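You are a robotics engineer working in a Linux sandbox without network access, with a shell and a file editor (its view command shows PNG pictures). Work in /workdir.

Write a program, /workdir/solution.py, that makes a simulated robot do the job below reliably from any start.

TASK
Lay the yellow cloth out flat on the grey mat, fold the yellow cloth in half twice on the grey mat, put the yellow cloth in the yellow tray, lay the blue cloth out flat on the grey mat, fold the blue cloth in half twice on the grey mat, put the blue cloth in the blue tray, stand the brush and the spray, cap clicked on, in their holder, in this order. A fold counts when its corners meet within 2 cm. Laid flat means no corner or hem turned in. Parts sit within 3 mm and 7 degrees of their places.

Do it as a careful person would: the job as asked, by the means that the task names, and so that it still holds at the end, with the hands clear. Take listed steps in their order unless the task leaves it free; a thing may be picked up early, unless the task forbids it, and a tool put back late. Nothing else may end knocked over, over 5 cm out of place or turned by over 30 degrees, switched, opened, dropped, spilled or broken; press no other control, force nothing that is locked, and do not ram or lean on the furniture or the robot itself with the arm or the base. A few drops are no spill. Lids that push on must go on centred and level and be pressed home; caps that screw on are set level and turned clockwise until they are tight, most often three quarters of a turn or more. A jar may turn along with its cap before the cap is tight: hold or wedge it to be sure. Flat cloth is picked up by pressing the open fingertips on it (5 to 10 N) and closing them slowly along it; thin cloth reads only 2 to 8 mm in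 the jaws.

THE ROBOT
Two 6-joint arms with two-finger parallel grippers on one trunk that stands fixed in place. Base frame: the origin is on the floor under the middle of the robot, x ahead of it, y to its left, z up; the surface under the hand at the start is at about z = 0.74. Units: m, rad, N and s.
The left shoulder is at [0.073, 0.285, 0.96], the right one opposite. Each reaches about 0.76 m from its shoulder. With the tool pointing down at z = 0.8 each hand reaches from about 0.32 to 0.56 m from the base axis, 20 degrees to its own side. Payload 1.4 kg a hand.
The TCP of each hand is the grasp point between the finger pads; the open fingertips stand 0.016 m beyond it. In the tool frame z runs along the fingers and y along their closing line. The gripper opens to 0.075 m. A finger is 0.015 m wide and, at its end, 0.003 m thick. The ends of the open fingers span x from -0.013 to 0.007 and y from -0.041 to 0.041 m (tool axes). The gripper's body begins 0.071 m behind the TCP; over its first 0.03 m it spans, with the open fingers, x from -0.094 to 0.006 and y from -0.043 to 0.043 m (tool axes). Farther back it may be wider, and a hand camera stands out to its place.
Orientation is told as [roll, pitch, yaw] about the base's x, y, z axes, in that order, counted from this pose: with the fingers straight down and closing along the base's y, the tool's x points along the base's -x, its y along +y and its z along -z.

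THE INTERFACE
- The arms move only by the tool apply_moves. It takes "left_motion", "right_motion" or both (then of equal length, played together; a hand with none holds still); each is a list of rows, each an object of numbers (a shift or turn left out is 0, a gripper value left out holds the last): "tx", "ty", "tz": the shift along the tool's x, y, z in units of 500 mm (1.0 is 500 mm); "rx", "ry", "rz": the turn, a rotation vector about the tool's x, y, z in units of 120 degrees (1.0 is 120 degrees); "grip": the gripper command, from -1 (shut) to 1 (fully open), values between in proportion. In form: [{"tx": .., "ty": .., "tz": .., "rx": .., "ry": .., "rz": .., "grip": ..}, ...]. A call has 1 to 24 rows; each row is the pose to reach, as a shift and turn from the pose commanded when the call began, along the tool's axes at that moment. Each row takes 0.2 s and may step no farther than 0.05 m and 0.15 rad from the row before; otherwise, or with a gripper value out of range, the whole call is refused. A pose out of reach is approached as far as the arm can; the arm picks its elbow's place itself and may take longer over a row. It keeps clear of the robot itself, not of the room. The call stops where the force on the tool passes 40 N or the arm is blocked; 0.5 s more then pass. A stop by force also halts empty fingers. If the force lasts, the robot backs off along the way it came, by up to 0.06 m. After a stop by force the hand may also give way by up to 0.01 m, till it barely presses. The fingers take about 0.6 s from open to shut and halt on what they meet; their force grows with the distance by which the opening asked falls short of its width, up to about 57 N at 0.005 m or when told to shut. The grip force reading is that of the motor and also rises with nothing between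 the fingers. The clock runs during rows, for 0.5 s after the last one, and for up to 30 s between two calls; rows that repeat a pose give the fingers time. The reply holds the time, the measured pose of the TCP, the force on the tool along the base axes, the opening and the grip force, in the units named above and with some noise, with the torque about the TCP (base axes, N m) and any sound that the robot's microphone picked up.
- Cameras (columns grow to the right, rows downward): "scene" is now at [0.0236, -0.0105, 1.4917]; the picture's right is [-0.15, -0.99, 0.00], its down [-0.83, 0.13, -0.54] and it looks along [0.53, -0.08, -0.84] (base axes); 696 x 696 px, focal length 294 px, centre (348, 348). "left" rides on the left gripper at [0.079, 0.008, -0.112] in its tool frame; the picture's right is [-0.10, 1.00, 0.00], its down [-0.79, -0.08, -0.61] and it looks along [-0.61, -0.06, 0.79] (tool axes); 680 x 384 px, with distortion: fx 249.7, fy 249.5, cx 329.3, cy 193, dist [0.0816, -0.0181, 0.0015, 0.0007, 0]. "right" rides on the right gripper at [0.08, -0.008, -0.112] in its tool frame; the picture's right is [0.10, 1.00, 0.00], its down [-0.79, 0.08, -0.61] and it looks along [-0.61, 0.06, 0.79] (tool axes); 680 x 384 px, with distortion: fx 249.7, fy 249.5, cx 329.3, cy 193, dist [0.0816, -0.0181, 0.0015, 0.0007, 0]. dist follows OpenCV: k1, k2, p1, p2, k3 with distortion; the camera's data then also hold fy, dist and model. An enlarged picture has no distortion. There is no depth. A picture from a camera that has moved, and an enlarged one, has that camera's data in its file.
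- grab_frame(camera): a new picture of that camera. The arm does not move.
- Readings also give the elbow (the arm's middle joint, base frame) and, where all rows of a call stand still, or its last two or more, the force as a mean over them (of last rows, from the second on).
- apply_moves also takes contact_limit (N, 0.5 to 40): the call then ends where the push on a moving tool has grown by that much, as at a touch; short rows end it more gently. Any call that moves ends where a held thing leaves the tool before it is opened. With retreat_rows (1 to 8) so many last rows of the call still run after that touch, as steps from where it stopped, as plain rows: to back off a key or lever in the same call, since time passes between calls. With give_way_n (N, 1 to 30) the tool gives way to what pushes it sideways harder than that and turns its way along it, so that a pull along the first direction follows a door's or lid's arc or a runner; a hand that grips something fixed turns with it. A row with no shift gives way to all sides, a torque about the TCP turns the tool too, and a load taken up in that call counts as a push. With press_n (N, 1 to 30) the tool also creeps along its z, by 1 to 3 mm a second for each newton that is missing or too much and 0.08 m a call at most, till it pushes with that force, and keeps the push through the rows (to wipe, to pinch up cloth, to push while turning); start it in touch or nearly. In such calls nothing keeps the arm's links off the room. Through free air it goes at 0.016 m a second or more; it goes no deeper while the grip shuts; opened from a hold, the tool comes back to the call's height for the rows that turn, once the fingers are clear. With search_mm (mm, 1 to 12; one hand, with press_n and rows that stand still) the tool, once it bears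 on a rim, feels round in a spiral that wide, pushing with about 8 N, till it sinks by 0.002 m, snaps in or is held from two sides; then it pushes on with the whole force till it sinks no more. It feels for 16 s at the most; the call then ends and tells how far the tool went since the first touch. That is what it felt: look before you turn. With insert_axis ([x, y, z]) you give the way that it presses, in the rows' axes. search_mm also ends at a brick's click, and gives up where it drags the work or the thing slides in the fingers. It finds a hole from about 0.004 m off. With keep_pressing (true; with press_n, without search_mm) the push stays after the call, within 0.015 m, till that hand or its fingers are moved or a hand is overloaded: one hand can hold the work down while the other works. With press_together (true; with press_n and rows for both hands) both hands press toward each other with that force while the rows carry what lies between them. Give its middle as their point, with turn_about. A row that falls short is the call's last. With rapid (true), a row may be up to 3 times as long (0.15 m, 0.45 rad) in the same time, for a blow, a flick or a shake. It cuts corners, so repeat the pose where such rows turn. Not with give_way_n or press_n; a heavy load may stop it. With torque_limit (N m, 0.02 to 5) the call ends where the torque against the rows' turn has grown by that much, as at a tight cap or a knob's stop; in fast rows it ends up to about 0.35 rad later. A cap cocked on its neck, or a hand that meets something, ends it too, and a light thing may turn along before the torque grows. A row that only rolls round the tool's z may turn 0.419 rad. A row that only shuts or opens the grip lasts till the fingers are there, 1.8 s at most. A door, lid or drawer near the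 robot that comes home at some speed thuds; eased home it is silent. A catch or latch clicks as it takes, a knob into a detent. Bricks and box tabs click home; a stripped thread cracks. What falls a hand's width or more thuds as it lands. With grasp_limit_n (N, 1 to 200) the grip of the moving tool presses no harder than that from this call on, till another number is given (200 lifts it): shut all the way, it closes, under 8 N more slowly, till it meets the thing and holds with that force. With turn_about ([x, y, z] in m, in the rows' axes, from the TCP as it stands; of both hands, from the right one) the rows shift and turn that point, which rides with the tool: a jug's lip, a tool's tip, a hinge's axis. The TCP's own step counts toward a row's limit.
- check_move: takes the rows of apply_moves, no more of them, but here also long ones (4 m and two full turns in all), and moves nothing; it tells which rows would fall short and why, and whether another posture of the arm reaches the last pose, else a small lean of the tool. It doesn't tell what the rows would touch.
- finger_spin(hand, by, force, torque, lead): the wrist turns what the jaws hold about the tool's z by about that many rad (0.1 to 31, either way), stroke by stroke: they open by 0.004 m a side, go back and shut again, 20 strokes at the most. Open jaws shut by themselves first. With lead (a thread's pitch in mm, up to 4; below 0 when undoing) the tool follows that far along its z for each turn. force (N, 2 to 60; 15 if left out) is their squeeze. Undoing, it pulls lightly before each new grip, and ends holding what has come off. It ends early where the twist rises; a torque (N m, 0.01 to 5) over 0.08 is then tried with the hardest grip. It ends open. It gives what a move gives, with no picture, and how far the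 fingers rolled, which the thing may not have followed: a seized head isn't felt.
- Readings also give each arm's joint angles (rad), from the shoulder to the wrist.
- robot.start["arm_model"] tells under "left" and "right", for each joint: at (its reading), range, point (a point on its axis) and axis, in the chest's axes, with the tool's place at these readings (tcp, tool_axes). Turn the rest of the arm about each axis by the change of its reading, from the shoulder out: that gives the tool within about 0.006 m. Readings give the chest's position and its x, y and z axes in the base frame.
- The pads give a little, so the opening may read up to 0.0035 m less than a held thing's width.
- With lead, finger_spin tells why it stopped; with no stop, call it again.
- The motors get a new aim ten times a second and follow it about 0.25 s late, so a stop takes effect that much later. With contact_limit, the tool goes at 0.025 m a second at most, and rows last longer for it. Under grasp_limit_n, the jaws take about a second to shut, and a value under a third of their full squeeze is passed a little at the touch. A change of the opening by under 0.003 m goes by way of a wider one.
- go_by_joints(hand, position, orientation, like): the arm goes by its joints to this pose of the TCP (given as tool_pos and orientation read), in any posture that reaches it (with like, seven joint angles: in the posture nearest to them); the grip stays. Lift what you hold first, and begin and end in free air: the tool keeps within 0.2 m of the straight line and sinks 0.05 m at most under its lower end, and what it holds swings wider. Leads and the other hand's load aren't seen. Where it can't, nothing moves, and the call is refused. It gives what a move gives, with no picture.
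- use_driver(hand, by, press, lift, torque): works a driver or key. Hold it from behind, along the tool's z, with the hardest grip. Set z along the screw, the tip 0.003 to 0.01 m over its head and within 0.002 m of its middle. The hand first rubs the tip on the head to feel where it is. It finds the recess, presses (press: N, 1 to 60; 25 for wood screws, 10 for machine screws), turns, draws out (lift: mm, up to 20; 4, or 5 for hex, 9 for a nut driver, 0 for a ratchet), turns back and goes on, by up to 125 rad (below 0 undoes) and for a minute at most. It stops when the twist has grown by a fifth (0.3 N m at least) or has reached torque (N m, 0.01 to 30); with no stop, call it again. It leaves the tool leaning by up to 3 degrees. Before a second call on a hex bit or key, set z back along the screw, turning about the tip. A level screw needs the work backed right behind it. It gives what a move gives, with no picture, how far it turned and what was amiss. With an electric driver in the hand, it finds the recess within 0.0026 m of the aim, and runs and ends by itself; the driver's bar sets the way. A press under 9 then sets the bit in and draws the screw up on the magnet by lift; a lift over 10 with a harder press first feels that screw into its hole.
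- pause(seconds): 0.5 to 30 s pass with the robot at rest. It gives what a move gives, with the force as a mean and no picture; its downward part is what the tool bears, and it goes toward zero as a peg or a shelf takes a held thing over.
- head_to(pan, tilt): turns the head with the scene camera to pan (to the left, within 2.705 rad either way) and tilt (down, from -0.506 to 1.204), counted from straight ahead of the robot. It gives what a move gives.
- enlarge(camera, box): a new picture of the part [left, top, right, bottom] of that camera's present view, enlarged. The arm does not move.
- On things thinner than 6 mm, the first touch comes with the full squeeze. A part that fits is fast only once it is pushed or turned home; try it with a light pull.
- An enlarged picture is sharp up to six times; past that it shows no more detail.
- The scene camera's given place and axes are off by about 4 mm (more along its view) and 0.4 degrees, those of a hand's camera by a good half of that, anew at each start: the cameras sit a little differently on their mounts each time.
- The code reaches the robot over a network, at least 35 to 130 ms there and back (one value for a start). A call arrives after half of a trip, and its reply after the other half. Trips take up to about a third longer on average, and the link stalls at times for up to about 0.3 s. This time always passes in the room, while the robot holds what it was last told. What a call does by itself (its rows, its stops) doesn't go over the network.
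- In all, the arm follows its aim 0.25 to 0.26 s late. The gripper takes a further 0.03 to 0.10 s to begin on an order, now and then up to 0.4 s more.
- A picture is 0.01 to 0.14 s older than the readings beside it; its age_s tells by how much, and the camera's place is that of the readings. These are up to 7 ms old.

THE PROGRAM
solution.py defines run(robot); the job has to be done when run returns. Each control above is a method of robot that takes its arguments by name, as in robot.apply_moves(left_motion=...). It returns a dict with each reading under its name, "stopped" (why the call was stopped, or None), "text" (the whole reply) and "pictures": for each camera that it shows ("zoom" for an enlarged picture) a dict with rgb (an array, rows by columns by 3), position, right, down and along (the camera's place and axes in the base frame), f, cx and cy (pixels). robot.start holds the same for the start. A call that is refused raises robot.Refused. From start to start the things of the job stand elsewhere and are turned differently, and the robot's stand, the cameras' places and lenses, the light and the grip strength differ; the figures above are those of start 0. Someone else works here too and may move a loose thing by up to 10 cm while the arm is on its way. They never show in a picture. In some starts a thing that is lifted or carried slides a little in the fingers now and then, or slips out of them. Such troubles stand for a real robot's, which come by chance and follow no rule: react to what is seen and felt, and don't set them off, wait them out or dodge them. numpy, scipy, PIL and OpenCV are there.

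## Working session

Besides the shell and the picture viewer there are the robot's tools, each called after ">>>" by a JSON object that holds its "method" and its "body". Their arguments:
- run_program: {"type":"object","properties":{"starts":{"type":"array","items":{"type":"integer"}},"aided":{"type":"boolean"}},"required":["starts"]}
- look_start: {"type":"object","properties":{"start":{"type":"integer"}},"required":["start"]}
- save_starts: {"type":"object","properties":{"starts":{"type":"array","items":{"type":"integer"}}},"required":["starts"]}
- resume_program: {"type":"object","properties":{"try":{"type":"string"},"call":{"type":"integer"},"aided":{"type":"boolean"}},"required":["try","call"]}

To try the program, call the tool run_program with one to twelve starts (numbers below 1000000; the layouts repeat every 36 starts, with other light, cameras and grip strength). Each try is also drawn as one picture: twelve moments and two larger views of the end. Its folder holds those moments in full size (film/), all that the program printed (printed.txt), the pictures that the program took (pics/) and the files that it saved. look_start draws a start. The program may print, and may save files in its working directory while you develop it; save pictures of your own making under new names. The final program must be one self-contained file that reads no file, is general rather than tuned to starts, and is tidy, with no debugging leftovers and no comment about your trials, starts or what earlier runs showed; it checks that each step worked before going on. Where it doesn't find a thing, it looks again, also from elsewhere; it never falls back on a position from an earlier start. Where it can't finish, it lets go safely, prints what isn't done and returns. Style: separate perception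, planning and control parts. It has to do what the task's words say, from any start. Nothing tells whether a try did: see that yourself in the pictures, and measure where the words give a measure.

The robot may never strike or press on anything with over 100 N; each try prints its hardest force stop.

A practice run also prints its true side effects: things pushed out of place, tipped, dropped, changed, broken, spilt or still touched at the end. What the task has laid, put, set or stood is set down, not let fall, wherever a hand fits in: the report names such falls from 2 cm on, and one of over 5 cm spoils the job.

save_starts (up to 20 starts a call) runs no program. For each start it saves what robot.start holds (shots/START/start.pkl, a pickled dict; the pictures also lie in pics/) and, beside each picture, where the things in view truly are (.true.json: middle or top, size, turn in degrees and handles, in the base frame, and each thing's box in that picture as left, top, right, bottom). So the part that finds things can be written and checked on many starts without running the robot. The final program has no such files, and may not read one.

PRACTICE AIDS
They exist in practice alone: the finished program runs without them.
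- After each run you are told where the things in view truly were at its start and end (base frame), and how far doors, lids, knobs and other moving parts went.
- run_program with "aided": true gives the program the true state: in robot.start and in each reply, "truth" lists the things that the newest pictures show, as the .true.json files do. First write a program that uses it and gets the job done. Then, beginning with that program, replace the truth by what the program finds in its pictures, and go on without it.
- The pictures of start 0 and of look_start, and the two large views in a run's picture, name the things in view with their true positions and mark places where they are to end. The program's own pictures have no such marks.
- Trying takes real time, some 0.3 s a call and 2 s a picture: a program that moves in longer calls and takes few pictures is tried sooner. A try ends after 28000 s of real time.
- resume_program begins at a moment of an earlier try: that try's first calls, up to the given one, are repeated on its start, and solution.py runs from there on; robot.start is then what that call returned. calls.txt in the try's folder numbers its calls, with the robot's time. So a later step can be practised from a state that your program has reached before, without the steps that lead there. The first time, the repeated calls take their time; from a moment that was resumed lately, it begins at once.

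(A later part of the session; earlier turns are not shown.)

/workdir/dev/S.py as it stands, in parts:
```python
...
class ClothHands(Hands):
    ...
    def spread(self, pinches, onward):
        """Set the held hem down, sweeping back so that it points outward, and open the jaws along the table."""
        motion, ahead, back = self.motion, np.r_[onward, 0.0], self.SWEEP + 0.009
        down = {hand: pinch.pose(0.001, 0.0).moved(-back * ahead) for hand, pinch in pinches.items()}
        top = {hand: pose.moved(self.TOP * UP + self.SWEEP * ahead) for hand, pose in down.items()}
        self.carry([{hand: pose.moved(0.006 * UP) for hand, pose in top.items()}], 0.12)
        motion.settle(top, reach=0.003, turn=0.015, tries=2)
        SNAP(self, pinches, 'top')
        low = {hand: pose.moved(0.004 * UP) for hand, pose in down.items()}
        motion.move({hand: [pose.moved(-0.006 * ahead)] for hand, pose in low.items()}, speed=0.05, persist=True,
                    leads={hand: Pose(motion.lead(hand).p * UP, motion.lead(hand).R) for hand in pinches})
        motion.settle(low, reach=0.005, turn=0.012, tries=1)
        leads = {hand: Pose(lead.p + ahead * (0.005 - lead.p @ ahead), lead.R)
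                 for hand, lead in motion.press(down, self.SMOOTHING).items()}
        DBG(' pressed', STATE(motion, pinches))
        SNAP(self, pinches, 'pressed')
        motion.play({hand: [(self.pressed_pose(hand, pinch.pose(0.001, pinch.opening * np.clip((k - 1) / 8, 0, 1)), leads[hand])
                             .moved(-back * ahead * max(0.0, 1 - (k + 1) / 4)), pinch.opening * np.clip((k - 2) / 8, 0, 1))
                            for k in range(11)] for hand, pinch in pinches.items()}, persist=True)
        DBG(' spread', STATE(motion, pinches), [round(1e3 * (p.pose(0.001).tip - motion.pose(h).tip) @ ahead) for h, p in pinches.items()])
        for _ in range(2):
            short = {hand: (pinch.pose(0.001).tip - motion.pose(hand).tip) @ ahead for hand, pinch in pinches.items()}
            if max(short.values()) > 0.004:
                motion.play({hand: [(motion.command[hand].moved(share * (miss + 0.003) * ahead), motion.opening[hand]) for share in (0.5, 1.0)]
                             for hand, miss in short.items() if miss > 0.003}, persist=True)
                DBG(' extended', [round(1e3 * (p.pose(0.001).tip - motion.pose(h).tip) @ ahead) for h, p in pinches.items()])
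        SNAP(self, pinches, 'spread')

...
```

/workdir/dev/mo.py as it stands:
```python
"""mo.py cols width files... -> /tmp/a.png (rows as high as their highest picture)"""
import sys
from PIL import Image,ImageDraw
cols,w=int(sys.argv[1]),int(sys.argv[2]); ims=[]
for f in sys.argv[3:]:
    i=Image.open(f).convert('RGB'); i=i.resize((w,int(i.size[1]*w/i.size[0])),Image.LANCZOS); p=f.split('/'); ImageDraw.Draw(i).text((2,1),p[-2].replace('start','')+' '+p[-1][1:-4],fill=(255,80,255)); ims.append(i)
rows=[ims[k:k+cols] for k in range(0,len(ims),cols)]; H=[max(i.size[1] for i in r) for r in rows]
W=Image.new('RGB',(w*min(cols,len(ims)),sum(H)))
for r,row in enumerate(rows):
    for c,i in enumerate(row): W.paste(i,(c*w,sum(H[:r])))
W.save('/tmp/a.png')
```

```bash
cd /workdir && for s in 9 12; do echo "== $s"; grep -h 'SEEN\|FORCED\|APPROACH\|TRAY\|DISTURB\| fold[12] \|Error\|  !\|flaps' runs/034_start$s/log.txt | sed -E 's/SEEN (yellow|blue) //; s/ real=[0-9]+//; s/ len / /; s/ tips .* over/ o/; s/cgap //; s/, /,/g' | cut -c1-110 | tail -n +$((s==9?11:3)); done; grep -h '^#68 \|^#75 ' runs/034_start15/texts.txt | cut -c1-700; sed -n '/hem \[/,/d012/p' runs/034_start15/log.txt | head -24 | cut -c1-260;  grep -h '^#116 ' runs/034_start7/texts.txt | cut -c1-900;  grep -h '^#126 ' runs/034_start6/texts.txt | cut -c1-900
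```

```text
== 9
corner_lift d021 A=628 [251,251,255,253] [3,7,22,2] hgap 8 o -8 [#148 t=191.0]
corner_lift d023 A=632 [251,252,256,252] [3,7,18,2] hgap 4 o 11 [#165 t=214.2]
hang d028 A=603 [255,240,254,239] [9,1,19,2] hgap 5 o -15 [#192 t=248.2]
stretch d030 A=626 [251,250,254,249] [4,2,20,1] hgap 3 o -4 [#204 t=265.6]
corner_lift d032 A=636 [253,256,254,250] [4,3,21,1] hgap 5 o -14 [#221 t=287.9]
corner_lift d034 A=633 [253,257,253,246] [3,3,23,1] hgap 8 o 3 [#238 t=311.6]
FORCED flat
 fold1 110.0 [0.61,0.41] {'left': ([0.48,0.131],0.2),'right': ([0.484,-0.094],0.2)}
 flaps left [109. 107.] [0.4782,0.1333] -1.555
 flaps right [103. 107.] [0.4832,-0.0957] 1.586
fold1 d043 A=322 [127,260,123,254] [1,3,4,2] hgap 2 o -2 [#271 t=343.2]
 fold2 -0.0 spine [0.449 0.054] {'left': ([0.454,0.041],0.5),'right': ([0.49,-0.05],0.6)}
 flaps left [111. 103.] [0.4503,0.0454] -1.199
 flaps right [103. 107.] [0.4828,-0.0542] 1.942
fold2 d052 A=189 [180,123,130,149] [39,4,5,4] hgap 28 o -19 [#303 t=379.9]
FORCED quartered
SEEN stowed None
== 12
heap d003 A=305 [220,109,212,197] [38,6,16,30] hgap 26 o 160 [#41 t=47.4]
drag d005 A=619 [249,241,251,258] [2,12,1,6] hgap 4 o 12 [#54 t=71.8]
stretch d007 A=626 [248,249,251,253] [2,6,1,5] hgap 2 o 14 [#66 t=88.8]
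hang d012 A=562 [237,253,203,256] [0,7,1,8] hgap 16 o -27 [#91 t=121.0]
stretch d014 A=556 [236,251,214,242] [0,8,4,1] hgap 9 o -9 [#103 t=139.9]
hang d019 A=617 [255,240,252,249] [14,2,12,0] hgap 6 o -19 [#128 t=172.3]
stretch d021 A=622 [252,249,248,250] [14,7,6,1] hgap 5 o -21 [#140 t=189.1]
corner_lift d023 A=627 [253,247,250,253] [16,7,6,3] hgap 4 o -35 [#156 t=212.8]
corner_pull d025 A=615 [246,248,252,246] [12,4,8,2] hgap 3 o -29 [#166 t=228.2]
corner_lift d027 A=624 [247,248,255,252] [5,7,2,17] hgap 3 o -17 [#181 t=251.5]
hang d032 A=563 [210,250,240,253] [5,8,2,9] hgap 5 o -31 [#209 t=293.1]
 APPROACH off [array([ 4.,-2.,16.]),array([ 24., 30.,120.])]
stretch d034 A=563 [210,250,240,253] [6,8,2,9] hgap 5 o -31 [#214 t=303.1]
 APPROACH off [array([ 4.,-2.,14.]),array([31.,31.,84.])]
stretch d036 A=563 [210,250,240,253] [5,8,2,9] hgap 5 o -31 [#219 t=312.8]
 APPROACH off [array([ 28., 31.,120.])]
corner_lift d038 A=563 [210,250,240,253] [6,8,2,9] hgap 5 o -31 [#224 t=322.5]
 APPROACH off [array([ 3.,-2.,15.]),array([ 26., 29.,121.])]
corner_pull d040 A=563 [210,250,240,253] [5,8,2,9] hgap 5 o -31 [#229 t=332.4]
 APPROACH off [array([ 28., 30.,119.])]
corner_lift d042 A=563 [210,250,240,253] [5,8,2,9] hgap 5 o -31 [#234 t=341.9]
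 APPROACH off [array([ 1., 1.,16.]),array([ 27., 29.,112.])]
corner_lift d044 A=563 [210,250,240,253] [6,8,2,9] hgap 5 o -31 [#239 t=354.1]
 APPROACH off [array([ 4.,-3.,13.]),array([34.,34.,87.])]
corner_lift d046 A=563 [210,250,240,253] [6,8,2,9] hgap 5 o -31 [#244 t=363.9]
 APPROACH off [array([ 1., 2.,17.]),array([ 28., 31.,112.])]
corner_lift d048 A=563 [210,250,240,253] [5,8,2,9] hgap 5 o -31 [#249 t=376.3]
#68 apply_moves rows=9 dt=4.0 time_s: 95.6 | left_tool_pos: [0.609, 0.2422, 0.7573] | left_force: [3.3, -1.6, -0.2] | left_gripper_width: 0.0057 | left_gripper_force: 0.0 | left_joint angles: [0.176, 1.19, 0.0, 0.874, 0.801, 2.019, 0.974] | right_tool_pos: [0.4754, 0.0847, 0.7646] | right_force: [-0.5, -0.9, -0.4] | right_gripper_width: 0.0052 | right_gripper_force: 0.1 | right_joint angles: [0.721, 1.052, 0.0, 1.154, 0.403, 1.461, -0.091] | left joints allow a turn about the tool's z of: [2.094, -1.047] | right joints allow a turn about the tool's z of: [2.094, -1.92] | stopped in row 8 (right hand): the held thing left the tool; the commanded pose is now the measured one
#75 apply_moves rows=9 dt=2.5 time_s: 110.3 | left_tool_pos: [0.6012, 0.2416, 0.7579] | left_force: [1.3, 0.3, -0.4] | left_gripper_width: 0.0087 | left_gripper_force: 0.1 | left_joint angles: [0.176, 1.155, 0.0, 0.941, 0.778, 2.011, 0.969] | right_tool_pos: [0.4771, 0.0861, 0.7651] | right_force: [1.2, -0.2, -0.3] | right_gripper_width: 0.0019 | right_gripper_force: 49.8 | right_joint angles: [0.723, 1.051, 0.0, 1.161, 0.384, 1.463, -0.091] | left joints allow a turn about the tool's z of: [2.094, -1.047] | stopped in row 7 (left hand): the held thing left the tool; the commanded pose is now the measured one
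 hem [[0.5, 0.05], [0.639, 0.226]] 0.74 4.04 (np.float64(1.0), 0.55)
 landed 7.0 l [0.605 0.246] z=2.6 tilt=0.0 w=41.5 g=0 F=[ 2. -2. 12.] | r [0.476 0.081] z=0.6 tilt=0.0 w=41.6 g=0 F=[-5. -6. 10.] t=91.6 #67 miss [[0.7, 1.1], [-0.3, 0.2]]
   ! 68 apply_moves stopped in row 8 (right hand): the held thing left the tool; the commanded pose is now the measured one []
 closed l [0.611 0.244] z=2.4 tilt=-0.6 w=0.4 g=15 F=[-1.  1.  7.] | r [0.48  0.085] z=1.4 tilt=-0.2 w=1.9 g=50 F=[ 5.  3. 10.] t=96.6 #69
 landed 11.0 l [0.602 0.243] z=2.5 tilt=-0.6 w=42.1 g=0 F=[ 8. -2. 10.] t=107.8 #74 miss [[-2.0, -1.5]]
   ! 75 apply_moves stopped in row 7 (left hand): the held thing left the tool; the commanded pose is now the measured one []
 closed l [0.602 0.245] z=2.2 tilt=-0.3 w=2.0 g=50 F=[ 1. -0. 10.] t=111.7 #76
 carried l [0.233 0.256] z=227.9 tilt=-5.1 w=2.0 g=50 F=[ 1. -3.  2.] | r [0.235 0.04 ] z=245.5 tilt=-6.9 w=1.8 g=50 F=[3. 9. 3.] t=116.0 #77
 gap 0.215 0.232
 carried l [0.411 0.251] z=59.6 tilt=0.7 w=2.0 g=50 F=[-4. -0.  0.] | r [0.431 0.055] z=97.8 tilt=-6.2 w=1.8 g=50 F=[-4. -2.  1.] t=118.9 #78
 carried l [0.477 0.252] z=25.7 tilt=0.8 w=2.0 g=50 F=[-7.  0.  1.] | r [0.501 0.06 ] z=76.2 tilt=-6.4 w=1.8 g=50 F=[-10.  -6.   1.] t=120.3 #79
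 pressed l [0.466 0.253] z=5.8 tilt=0.3 w=2.0 g=50 F=[-5.  0.  9.] | r [0.478 0.052] z=5.0 tilt=-1.2 w=1.8 g=50 F=[-1. -2.  6.] t=127.5 #86
 spread l [0.519 0.253] z=2.6 tilt=2.2 w=49.9 g=0 F=[-3. -0.  6.] | r [0.522 0.049] z=-1.8 tilt=6.2 w=50.4 g=0 F=[ 0.  1. 24.] t=130.6 #89 [-5, -9]
SEEN blue hang d012 A=480 len [246, 136, 276, 255] cgap [1, 0, 7, 20] hgap 9 tips [1.0, 0.9, 0.0, 0.0] over 39 [#95 t=136.9 real=477]
 hem [[0.318, 0.17], [0.434, -0.052]] 1.49 0.18 (np.float64(-1.0), 1.0)
 APPROACH off [array([ 1., -0.,  6.]), array([20., 18., 43.])]
SEEN blue hang d014 A=480 len [246, 136, 275, 255] cgap [1, 1, 7, 20] hgap 9 tips [1.0, 0.9, 0.0, 0.0] over 39 [#100 t=146.6 real=494]
STATE 0
 hem [[0.547, 0.264], [0.318, 0.17]] 0.6 2.25 (np.float64(-1.0), 1.0)
 hem [[0.318, 0.17], [0.434, -0.052]] 0.3 0.18 (np.float64(-1.0), 1.0)
 APPROACH off [array([-0.,  1.,  4.]), array([21., 20., 42.])]
SEEN blue hang d016 A=480 len [246, 136, 275, 255] cgap [1, 0, 7, 20] hgap 9 tips [1.0, 1.0, 0.0, 0.0] over 39 [#105 t=157.3 real=512]
STATE 0
 hem [[0.547, 0.264], [0.318, 0.17]] 0.6 2.25 (np.float64(-1.0), 1.0)
#116 apply_moves rows=4 dt=1.1 time_s: 160.6 | left_tool_pos: [0.5378, 0.1208, 0.7621] | left_force: [12.2, -2.8, 2.4] | left_gripper_width: 0.0504 | left_gripper_force: 0.0 | left_joint angles: [0.276, 1.326, 0.0, 0.572, 1.229, 1.096, -1.037] | right_tool_pos: [0.4828, -0.1235, 0.7658] | right_force: [-3.1, 0.7, 2.6] | right_gripper_width: 0.0492 | right_gripper_force: 0.0 | right_joint angles: [0.171, 1.396, 0.0, 0.588, 1.503, 0.684, -1.339] | left joints allow a turn about the tool's z of: [0.873, -0.175] | right joints allow a turn about the tool's z of: [0.0, -0.698] | stops so far: 1, the hardest at 45 N | stopped in row 3 (right hand): the force on the tool passed its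 limit at 45 N (the readings are from after the stop); the commanded pose is now the measured one
#126 apply_moves rows=4 dt=1.2 time_s: 190.6 | left_tool_pos: [0.5464, 0.1216, 0.767] | left_force: [3.1, -0.8, -0.5] | left_gripper_width: 0.0503 | left_gripper_force: 0.0 | left_joint angles: [0.218, 1.213, 0.0, 0.815, 1.054, 0.909, -1.255] | right_tool_pos: [0.5065, -0.117, 0.7651] | right_force: [-11.8, -1.9, 4.5] | right_gripper_width: 0.0506 | right_gripper_force: 0.0 | right_joint angles: [0.183, 1.372, 0.0, 0.597, 1.408, 0.702, -1.447] | right joints allow a turn about the tool's z of: [0.175, -0.524] | stops so far: 1 | stopped in row 4 (right hand): the arm was blocked (hand on something outside); the commanded pose is now the measured one
```

```bash
cd /workdir && for s in 3 25 7 0 2 5 6 9 12; do echo "== $s $(grep -h "^('" runs/034_start$s/log.txt)"; grep -h '^ spread\|^ extended\|SEEN .* hang' runs/034_start$s/log.txt | sed -E 's/^ spread.* #[0-9]+ /  /; s/^ extended/ >/; s/SEEN (yellow|blue) hang (d[0-9]+) A=([0-9]+) len (\[[^]]*\]).*/ => \2 \3 \4 NL/' | tr -d '\n' | sed 's/NL/\n/g'; done
```

```text
== 3 ('blue', (0.09, 0.06), 0.1, 1, 'C')
  [28, 8] > [-3, -2] => d016 586 [241, 253, 256, 227] 
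  [38, 20] > [1, 1] => d023 500 [197, 250, 202, 254] 
  [4, 52] > [7, 52] > [7, 49] => d030 250 [130, 319, 130, 319] 
  [37, 46] > [32, 44] > [39, 39] => d037 224 [300, 142, 300, 142] 
  [22, 23] > [0, -1] => d044 475 [235, 201, 224, 213] 
== 25 ('blue', (0.06, 0.05), 0.0, 1, 'A')
  [0, 6] > [0, 5] > [0, 6] => d014 342 [226, 232, 226, 232] 
  [31, 11] > [3, 5] > [2, -2] => d019 464 [217, 223, 210, 212] 
  [9, 9] > [-4, 5] > [-4, 0] => d028 613 [253, 236, 254, 258] 
== 7 ('blue', (0.09, 0.06), 0.1, 1, 'C')
  [21, 10] > [-1, -3] => d010 538 [227, 253, 193, 257] 
  [5, 53] > [11, 61] > [4, 60] => d017 548 [250, 182, 264, 254] 
  [28, 47] > [31, 55] > [77, 61] => d034 448 [253, 139, 263, 232] 
  [41, 52] > [1, 9] > [0, -1] => d039 507 [188, 248, 219, 258] 
== 0 ('yellow', (0.09, 0.06), 0.1, 0, 'B')
  [23, 12] > [-3, -3] => d020 577 [252, 255, 213, 252] 
  [-5, 38] > [-5, 46] > [-4, 48] => d029 548 [222, 256, 212, 253] 
  [11, 30] > [-3, -1] => d038 554 [218, 258, 216, 247] 
== 2 ('yellow', (0.09, 0.06), 0.1, 0, 'A')
  [12, 11] > [-2, -3] => d012 637 [256, 252, 249, 254] 
  [14, 43] > [-2, 1] => d023 587 [239, 252, 222, 256] 
  [16, 10] > [-1, -4] => d028 623 [241, 252, 254, 253] 
  [27, 12] > [2, -3] => d038 521 [208, 254, 206, 250] 
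== 5 ('yellow', (0.09, 0.06), 0.0, 0, 'A')
  [-5, -7] => d018 627 [240, 259, 258, 252] 
  [-5, -6] => d027 605 [250, 241, 259, 236] 
  [14, 8] > [-7, -2] => d043 297 [266, 196, 207, 79] 
== 6 ('yellow', (0.09, 0.06), 0.1, 1, 'C')
  [37, 39] > [0, 0] => d012 496 [250, 194, 252, 210] 
  [-6, 38] > [-6, 43] > [-6, 41] => d019 538 [198, 253, 230, 255] 
  [16, 6] > [-3, -5] => d026 534 [222, 253, 194, 256] 
  [-7, 54] > [-7, 58] > [-7, 57] => d035 556 [196, 259, 246, 253] 
  [22, 50] > [-2, 2] => d042 511 [173, 253, 226, 262] 
== 9 ('yellow', (0.09, 0.06), 0.0, 0, 'C')
  [20, 23] > [-1, -3] => d010 594 [262, 251, 223, 250] 
  [4, 6] > [8, 5] > [10, 8] => d015 560 [253, 221, 248, 237] 
  [14, 25] > [-4, -3] => d028 603 [255, 240, 254, 239] 
== 12 ('yellow', (0.09, 0.06), 0.0, 1, 'B')
  [13, 7] > [7, -4] > [-1, -4] => d012 562 [237, 253, 203, 256] 
  [-5, 1] => d019 617 [255, 240, 252, 249] 
  [-6, 15] > [-6, 14] > [-6, 18] => d032 563 [210, 250, 240, 253] 
```

```bash
cd /workdir && sed -n '/d027/,/d032/p' runs/034_start12/log.txt | cut -c1-230; grep '^#19[5-9] \|^#20[0-9] ' runs/034_start12/texts.txt | sed -E 's/left_joint angles[^|]*\|//; s/right_joint angles[^|]*\|//; s/left_gripper_force[^|]*\|//; s/right_gripper_force[^|]*\|//; s/(left|right) joints allow[^|]*//g' | cut -c1-420 | tail -9; R=runs/034_start; python3 dev/mo.py 6 266 ${R}7/d006*top.jpg ${R}7/d007*.jpg ${R}7/d008*.jpg ${R}7/d013*top.jpg ${R}7/d014*.jpg ${R}7/d015*.jpg ${R}2/d008*top.jpg ${R}2/d009*.jpg ${R}2/d010*.jpg ${R}2/d019*top.jpg ${R}2/d020*.jpg ${R}2/d021*.jpg  ${R}5/d014*top.jpg ${R}5/d015*.jpg ${R}5/d016*.jpg ${R}9/d024*top.jpg ${R}9/d025*.jpg ${R}9/d026*.jpg
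```

```text
SEEN yellow corner_lift d027 A=624 len [247, 248, 255, 252] cgap [5, 7, 2, 17] hgap 3 tips [0.7, 0.9, 0.6, 0.0] over -17 [#181 t=251.5 real=686]
STATE 0
 hem [[0.292, -0.053], [0.536, -0.049]] 0.9 inf None
 hem [[0.536, -0.049], [0.535, 0.195]] 0.41 0.02 (np.float64(1.0), 1.0)
 landed 7.0 l [0.498 0.183] z=1.0 tilt=0.3 w=41.7 g=0 F=[ 5. -1.  9.] | r [ 0.497 -0.042] z=-0.4 tilt=0.1 w=42.2 g=0 F=[6. 3. 9.] t=261.0 #187 miss [[2.1, -1.2], [-0.6, 0.2]]
 closed l [0.498 0.185] z=1.1 tilt=0.5 w=1.9 g=15 F=[ 1. -0.  8.] | r [ 0.495 -0.042] z=-0.7 tilt=0.6 w=2.2 g=19 F=[-3. -1. 10.] t=268.3 #188
 carried l [0.217 0.165] z=224.4 tilt=0.4 w=1.9 g=15 F=[ 4. -2.  3.] | r [ 0.215 -0.067] z=224.6 tilt=0.1 w=2.2 g=19 F=[2. 3. 1.] t=271.8 #189
 gap 0.231 0.232
 carried l [0.422 0.163] z=60.3 tilt=0.3 w=1.9 g=15 F=[-2.  1.  0.] | r [ 0.421 -0.067] z=58.7 tilt=-0.3 w=2.2 g=19 F=[-7. -3.  0.] t=274.9 #190
 carried l [0.487 0.164] z=21.6 tilt=0.4 w=1.9 g=15 F=[-8.  2.  1.] | r [ 0.488 -0.067] z=20.5 tilt=-0.4 w=2.2 g=19 F=[-7. -2.  1.] t=276.4 #191
 pressed l [0.479 0.162] z=2.0 tilt=-0.5 w=1.9 g=15 F=[-2.  0.  4.] | r [ 0.482 -0.067] z=0.9 tilt=0.5 w=2.2 g=19 F=[-4. -2.  6.] t=281.4 #198
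 spread l [0.527 0.164] z=2.4 tilt=-1.4 w=49.9 g=0 F=[-8.  2.  4.] | r [ 0.506 -0.071] z=1.7 tilt=6.2 w=49.4 g=0 F=[-10.  -3.   7.] t=284.5 #201 [-6, 15]
 extended [-6, 14]
 extended [-6, 18]
SEEN yellow hang d032 A=563 len [210, 250, 240, 253] cgap [5, 8, 2, 9] hgap 5 tips [0.7, 0.1, 0.6, 0.5] over -31 [#209 t=293.1 real=820]
#201 apply_moves rows=11 dt=3.1 time_s: 284.5 | left_tool_pos: [0.5269, 0.1634, 0.7567] | left_force: [-7.7, 2.3, 3.5] | left_gripper_width: 0.0499 |   right_tool_pos: [0.5055, -0.0682, 0.7609] | right_force: [-10.2, -3.0, 7.3] | right_gripper_width: 0.0494 |   | 
#202 apply_moves rows=2 dt=1.0 time_s: 285.5 | left_tool_pos: [0.5269, 0.1635, 0.7567] | left_force: [-6.6, 1.7, 4.5] | left_gripper_width: 0.0499 |   right_tool_pos: [0.5079, -0.0685, 0.7616] | right_force: [-14.2, -3.2, 8.1] | right_gripper_width: 0.0493 |   
#203 apply_moves rows=4 dt=1.4 time_s: 286.9 | left_tool_pos: [0.527, 0.1635, 0.7567] | left_force: [-6.5, 0.5, 3.5] | left_gripper_width: 0.0499 |   right_tool_pos: [0.5042, -0.0703, 0.7538] | right_force: [-2.3, 3.8, 27.6] | right_gripper_width: 0.0494 |   
#204 enlarge rows=0 dt=0.0 
#205 enlarge rows=0 dt=0.0 
#206 apply_moves rows=6 dt=2.6 time_s: 289.5 | left_tool_pos: [0.5254, 0.1631, 0.8145] | left_force: [-4.0, 0.6, -2.5] | left_gripper_width: 0.0496 |   right_tool_pos: [0.5245, -0.0481, 0.9131] | right_force: [8.9, 4.4, 1.5] | right_gripper_width: 0.0497 |   | 
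#207 apply_moves rows=14 dt=3.6 time_s: 293.1 | left_tool_pos: [0.3267, 0.2869, 1.1438] | left_force: [1.2, 0.0, 2.6] | left_gripper_width: 0.0496 |   right_tool_pos: [0.284, -0.3678, 1.1591] | right_force: [0.7, 0.6, 1.4] | right_gripper_width: 0.0497 |   | 
#208 enlarge rows=0 dt=0.0 
#209 enlarge rows=0 dt=0.0 
```

View /tmp/a.png

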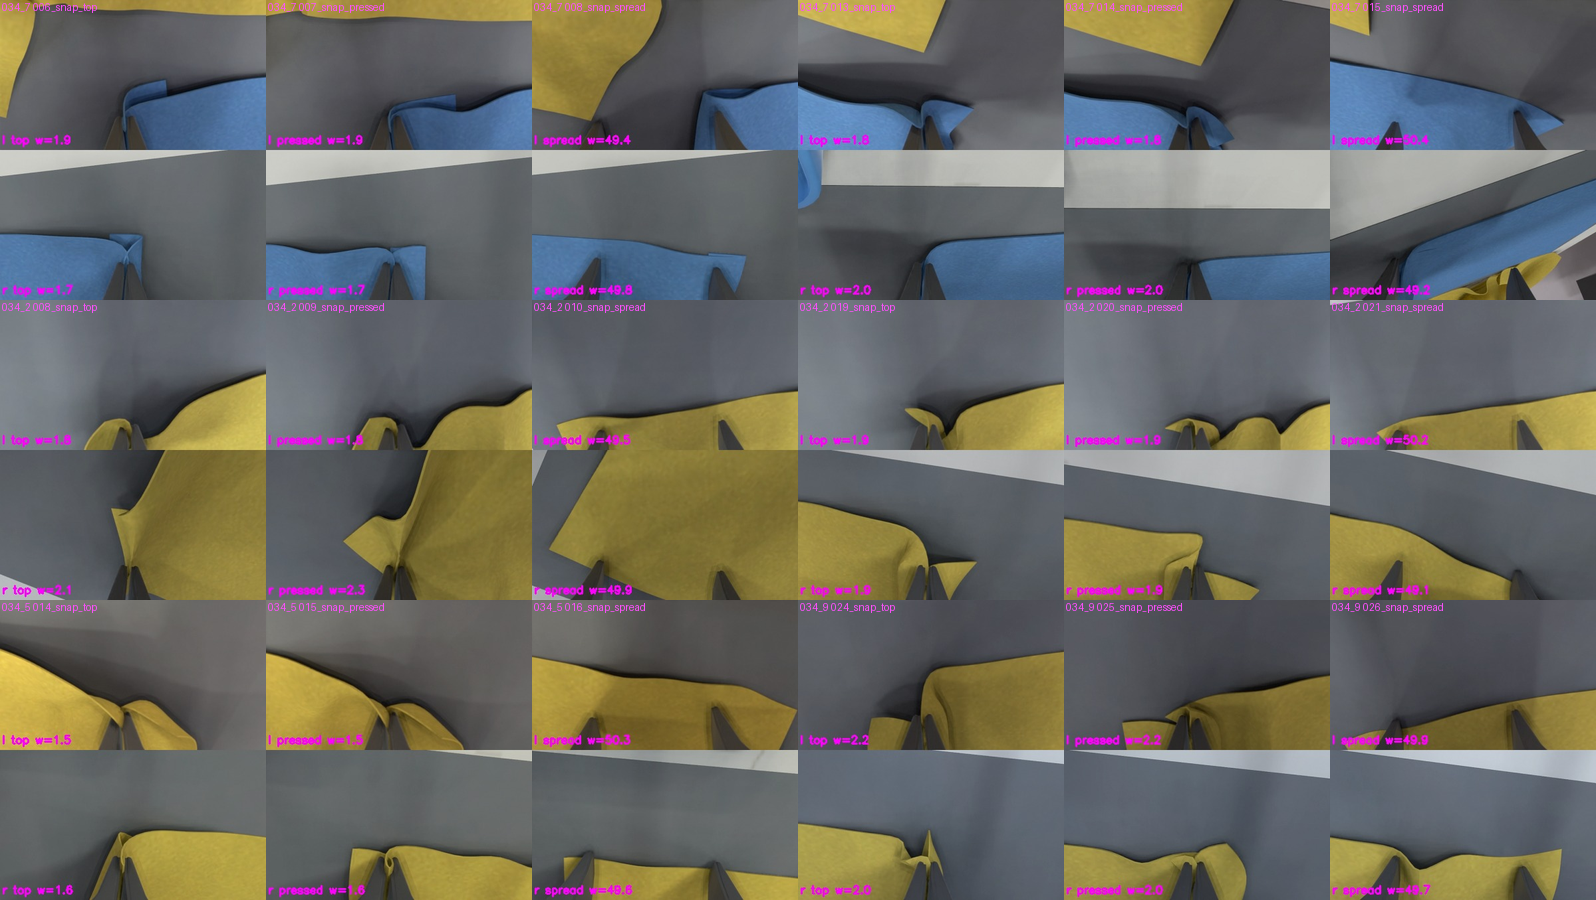

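```bash
cd /workdir && grep '^#203 \|^#206 ' runs/034_start12/texts.txt | sed -E 's/.*right_gripper_force[^|]*\|//' | cut -c1-600; cat dev/corners.py; python3 dev/corners.py 034_start2 034_start5 034_start9
```

```text
 right_joint angles: [0.447, 1.344, 0.0, 0.553, 1.285, 1.244, -1.129] | right joints allow a turn about the tool's z of: [0.175, -0.873]
 right_joint angles: [0.449, 0.761, 0.0, 1.073, 0.922, 1.19, -1.115] | left joints allow a turn about the tool's z of: [0.698, -0.873] | right joints allow a turn about the tool's z of: [3.316, -0.873]
import sys,glob,re; sys.path.insert(0,'/workdir/dev')
from S import *
rows=[]
for run in sys.argv[1:]:
    ims=[]
    for f in sorted(glob.glob(f'/workdir/runs/{run}/d*.pk')):
        if not re.search('hang|corner|stretch|drag|shift',f): continue
        v=LOAD(f); col='yellow' if colour_mask(v,'yellow').sum()>colour_mask(v,'blue').sum() else 'blue'
        c=find_cloth(v,col); q=Quad(c)
        if c.area<0.055: continue
        col_=[]
        order=np.argsort([heading(k-q.middle) for k in q.corners])
        for k in order:
            g=Grid(q.corners[k]+0.02*q.inward(k),0.03,0.0005); im=v.sample(v.rgb,g.points(0.002)).astype(np.float32).max(-1)
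            im=np.clip(im/np.percentile(im,90)*300-70,0,255).astype(np.uint8); col_.append(im)
        im=cv2.cvtColor(np.vstack(col_),cv2.COLOR_GRAY2BGR); cv2.putText(im,f.split('/')[-1][1:-3].replace('corner_',''),(2,12),0,0.45,(255,0,255),1); ims.append(im)
    rows.append(np.hstack(ims))
W=max(r.shape[1] for r in rows); cv2.imwrite('/tmp/a.png',np.vstack([np.pad(r,((0,6),(0,W-r.shape[1]),(0,0))) for r in rows]))
```

View /tmp/a.png

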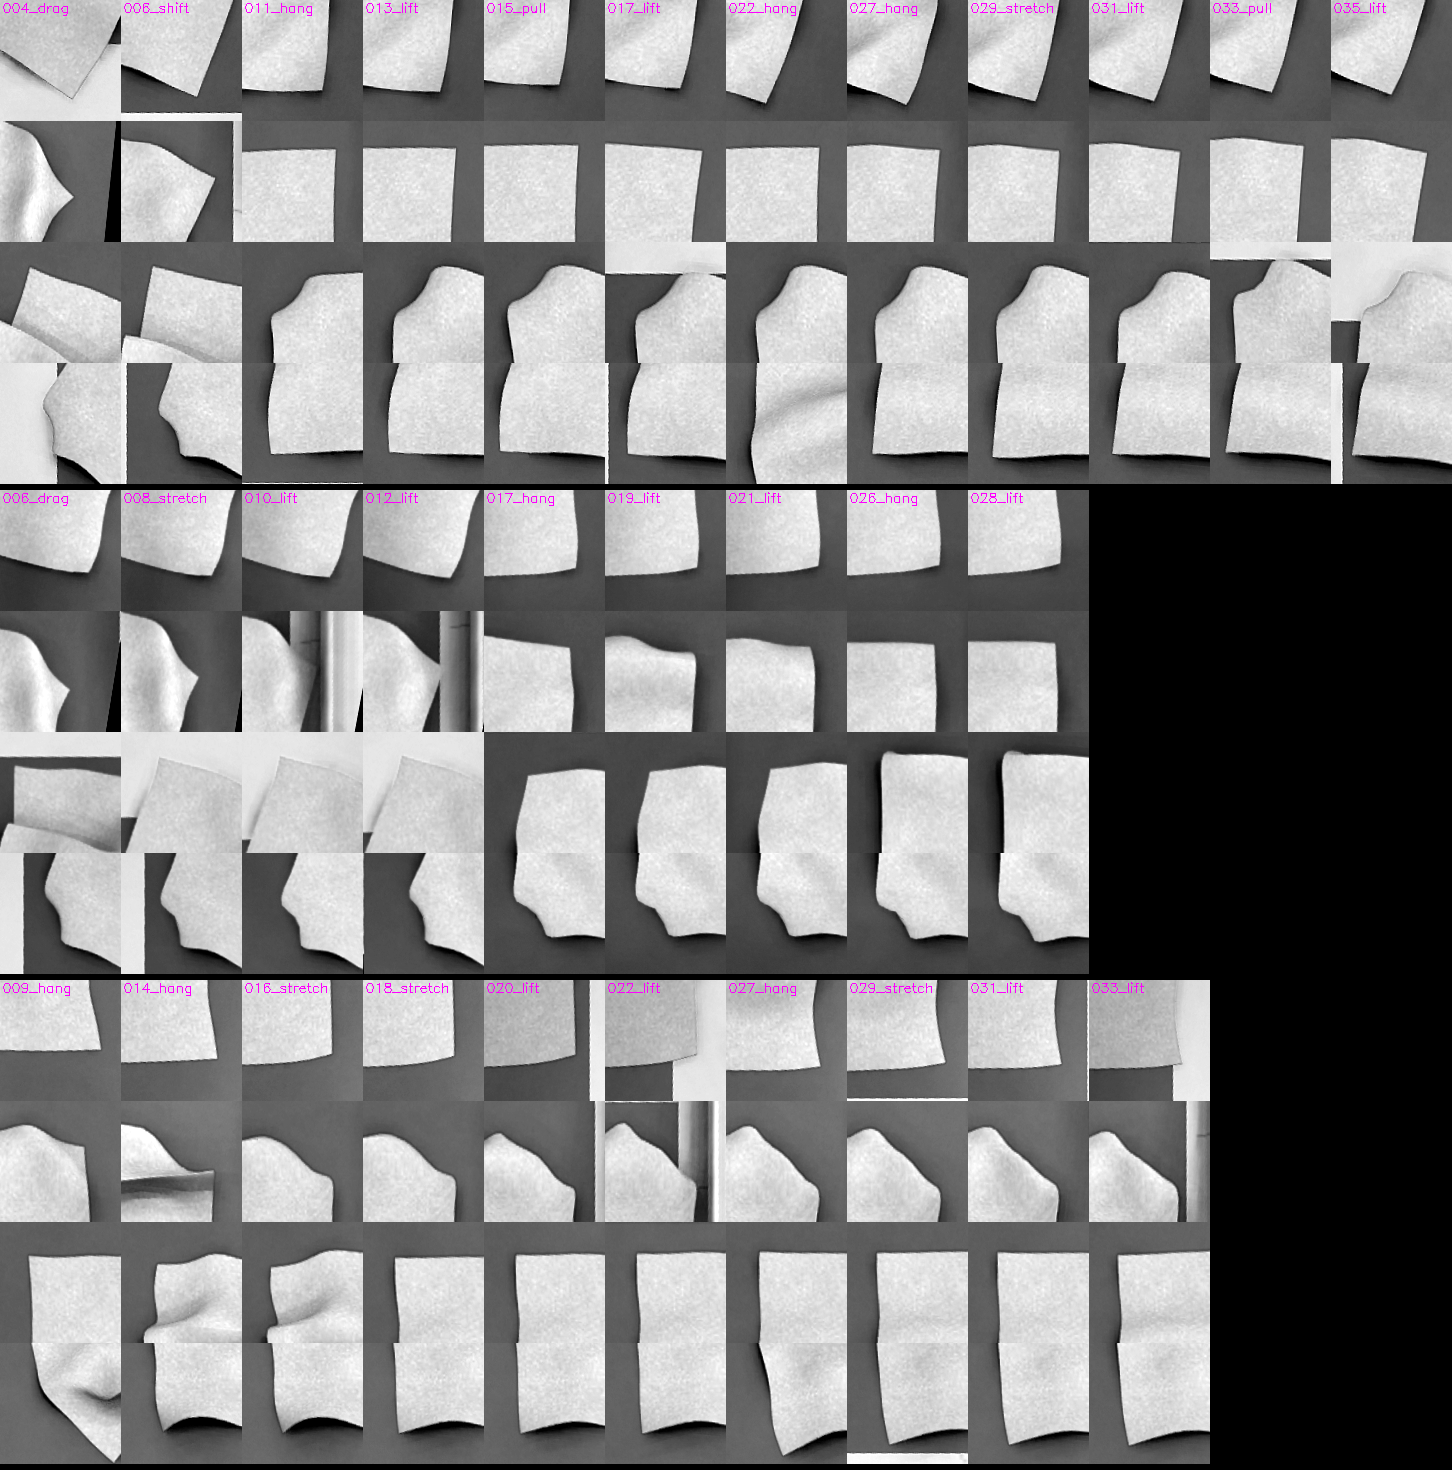

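```bash
cd /workdir && grep -h '^ drag' runs/034_start{0,2,5,6,9,12}/log.txt runs/033_start{0,2,5,6,9,12}/log.txt | head -20; python3 dev/mo.py 6 266 runs/034_start{0,2}/d005_drag.jpg runs/034_start5/d007_drag.jpg runs/034_start{6,9,12}/d005_drag.jpg runs/033_start{0,2,5,6,9,12}/d005_*.jpg runs/034_start{0,2,5,6,9,12}/d003_heap.jpg
```

```text
 drag 0.055 right [0.295 0.172] [ 0.555 -0.109  0.752] 4
 drag 0.055 left [0.545 0.312] [ 0.537 -0.013  0.752] 4
 drag 0.055 left [0.276 0.228] [ 0.46  -0.107  0.752] 4
 drag 0.055 left [0.386 0.254] [ 0.46  -0.107  0.752] 4
 drag 0.055 right [0.463 0.158] [ 0.601 -0.11   0.752] 4
 drag 0.055 left [0.472 0.249] [ 0.526 -0.06   0.752] 4
 drag 0.055 right [0.423 0.222] [ 0.556 -0.059  0.752] 4
 drag 0.055 right [0.293 0.172] [ 0.555 -0.109  0.752] 4
 drag 0.27 left [0.439 0.065] [ 0.435 -0.109  0.752] 6
 drag 0.055 left [0.547 0.313] [ 0.537 -0.013  0.752] 4
 drag 0.27 left [0.458 0.027] [0.617 0.227 0.752] 6
 drag 0.27 left [0.56  0.126] [0.537 0.227 0.752] 6
 drag 0.27 left [0.611 0.198] [ 0.457 -0.013  0.752] 6
 drag 0.055 left [0.28  0.228] [ 0.5   -0.107  0.752] 4
 drag 0.055 left [0.393 0.26 ] [ 0.5   -0.107  0.752] 4
 drag 0.27 right [ 0.443 -0.163] [0.34  0.133 0.752] 6
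 drag 0.27 right [ 0.388 -0.102] [0.38  0.133 0.752] 6
 drag 0.27 left [0.452 0.148] [ 0.3   -0.107  0.752] 6
 drag 0.055 right [0.466 0.158] [ 0.601 -0.11   0.752] 4
 drag 0.27 right [ 0.463 -0.1  ] [0.441 0.13  0.752] 6
```

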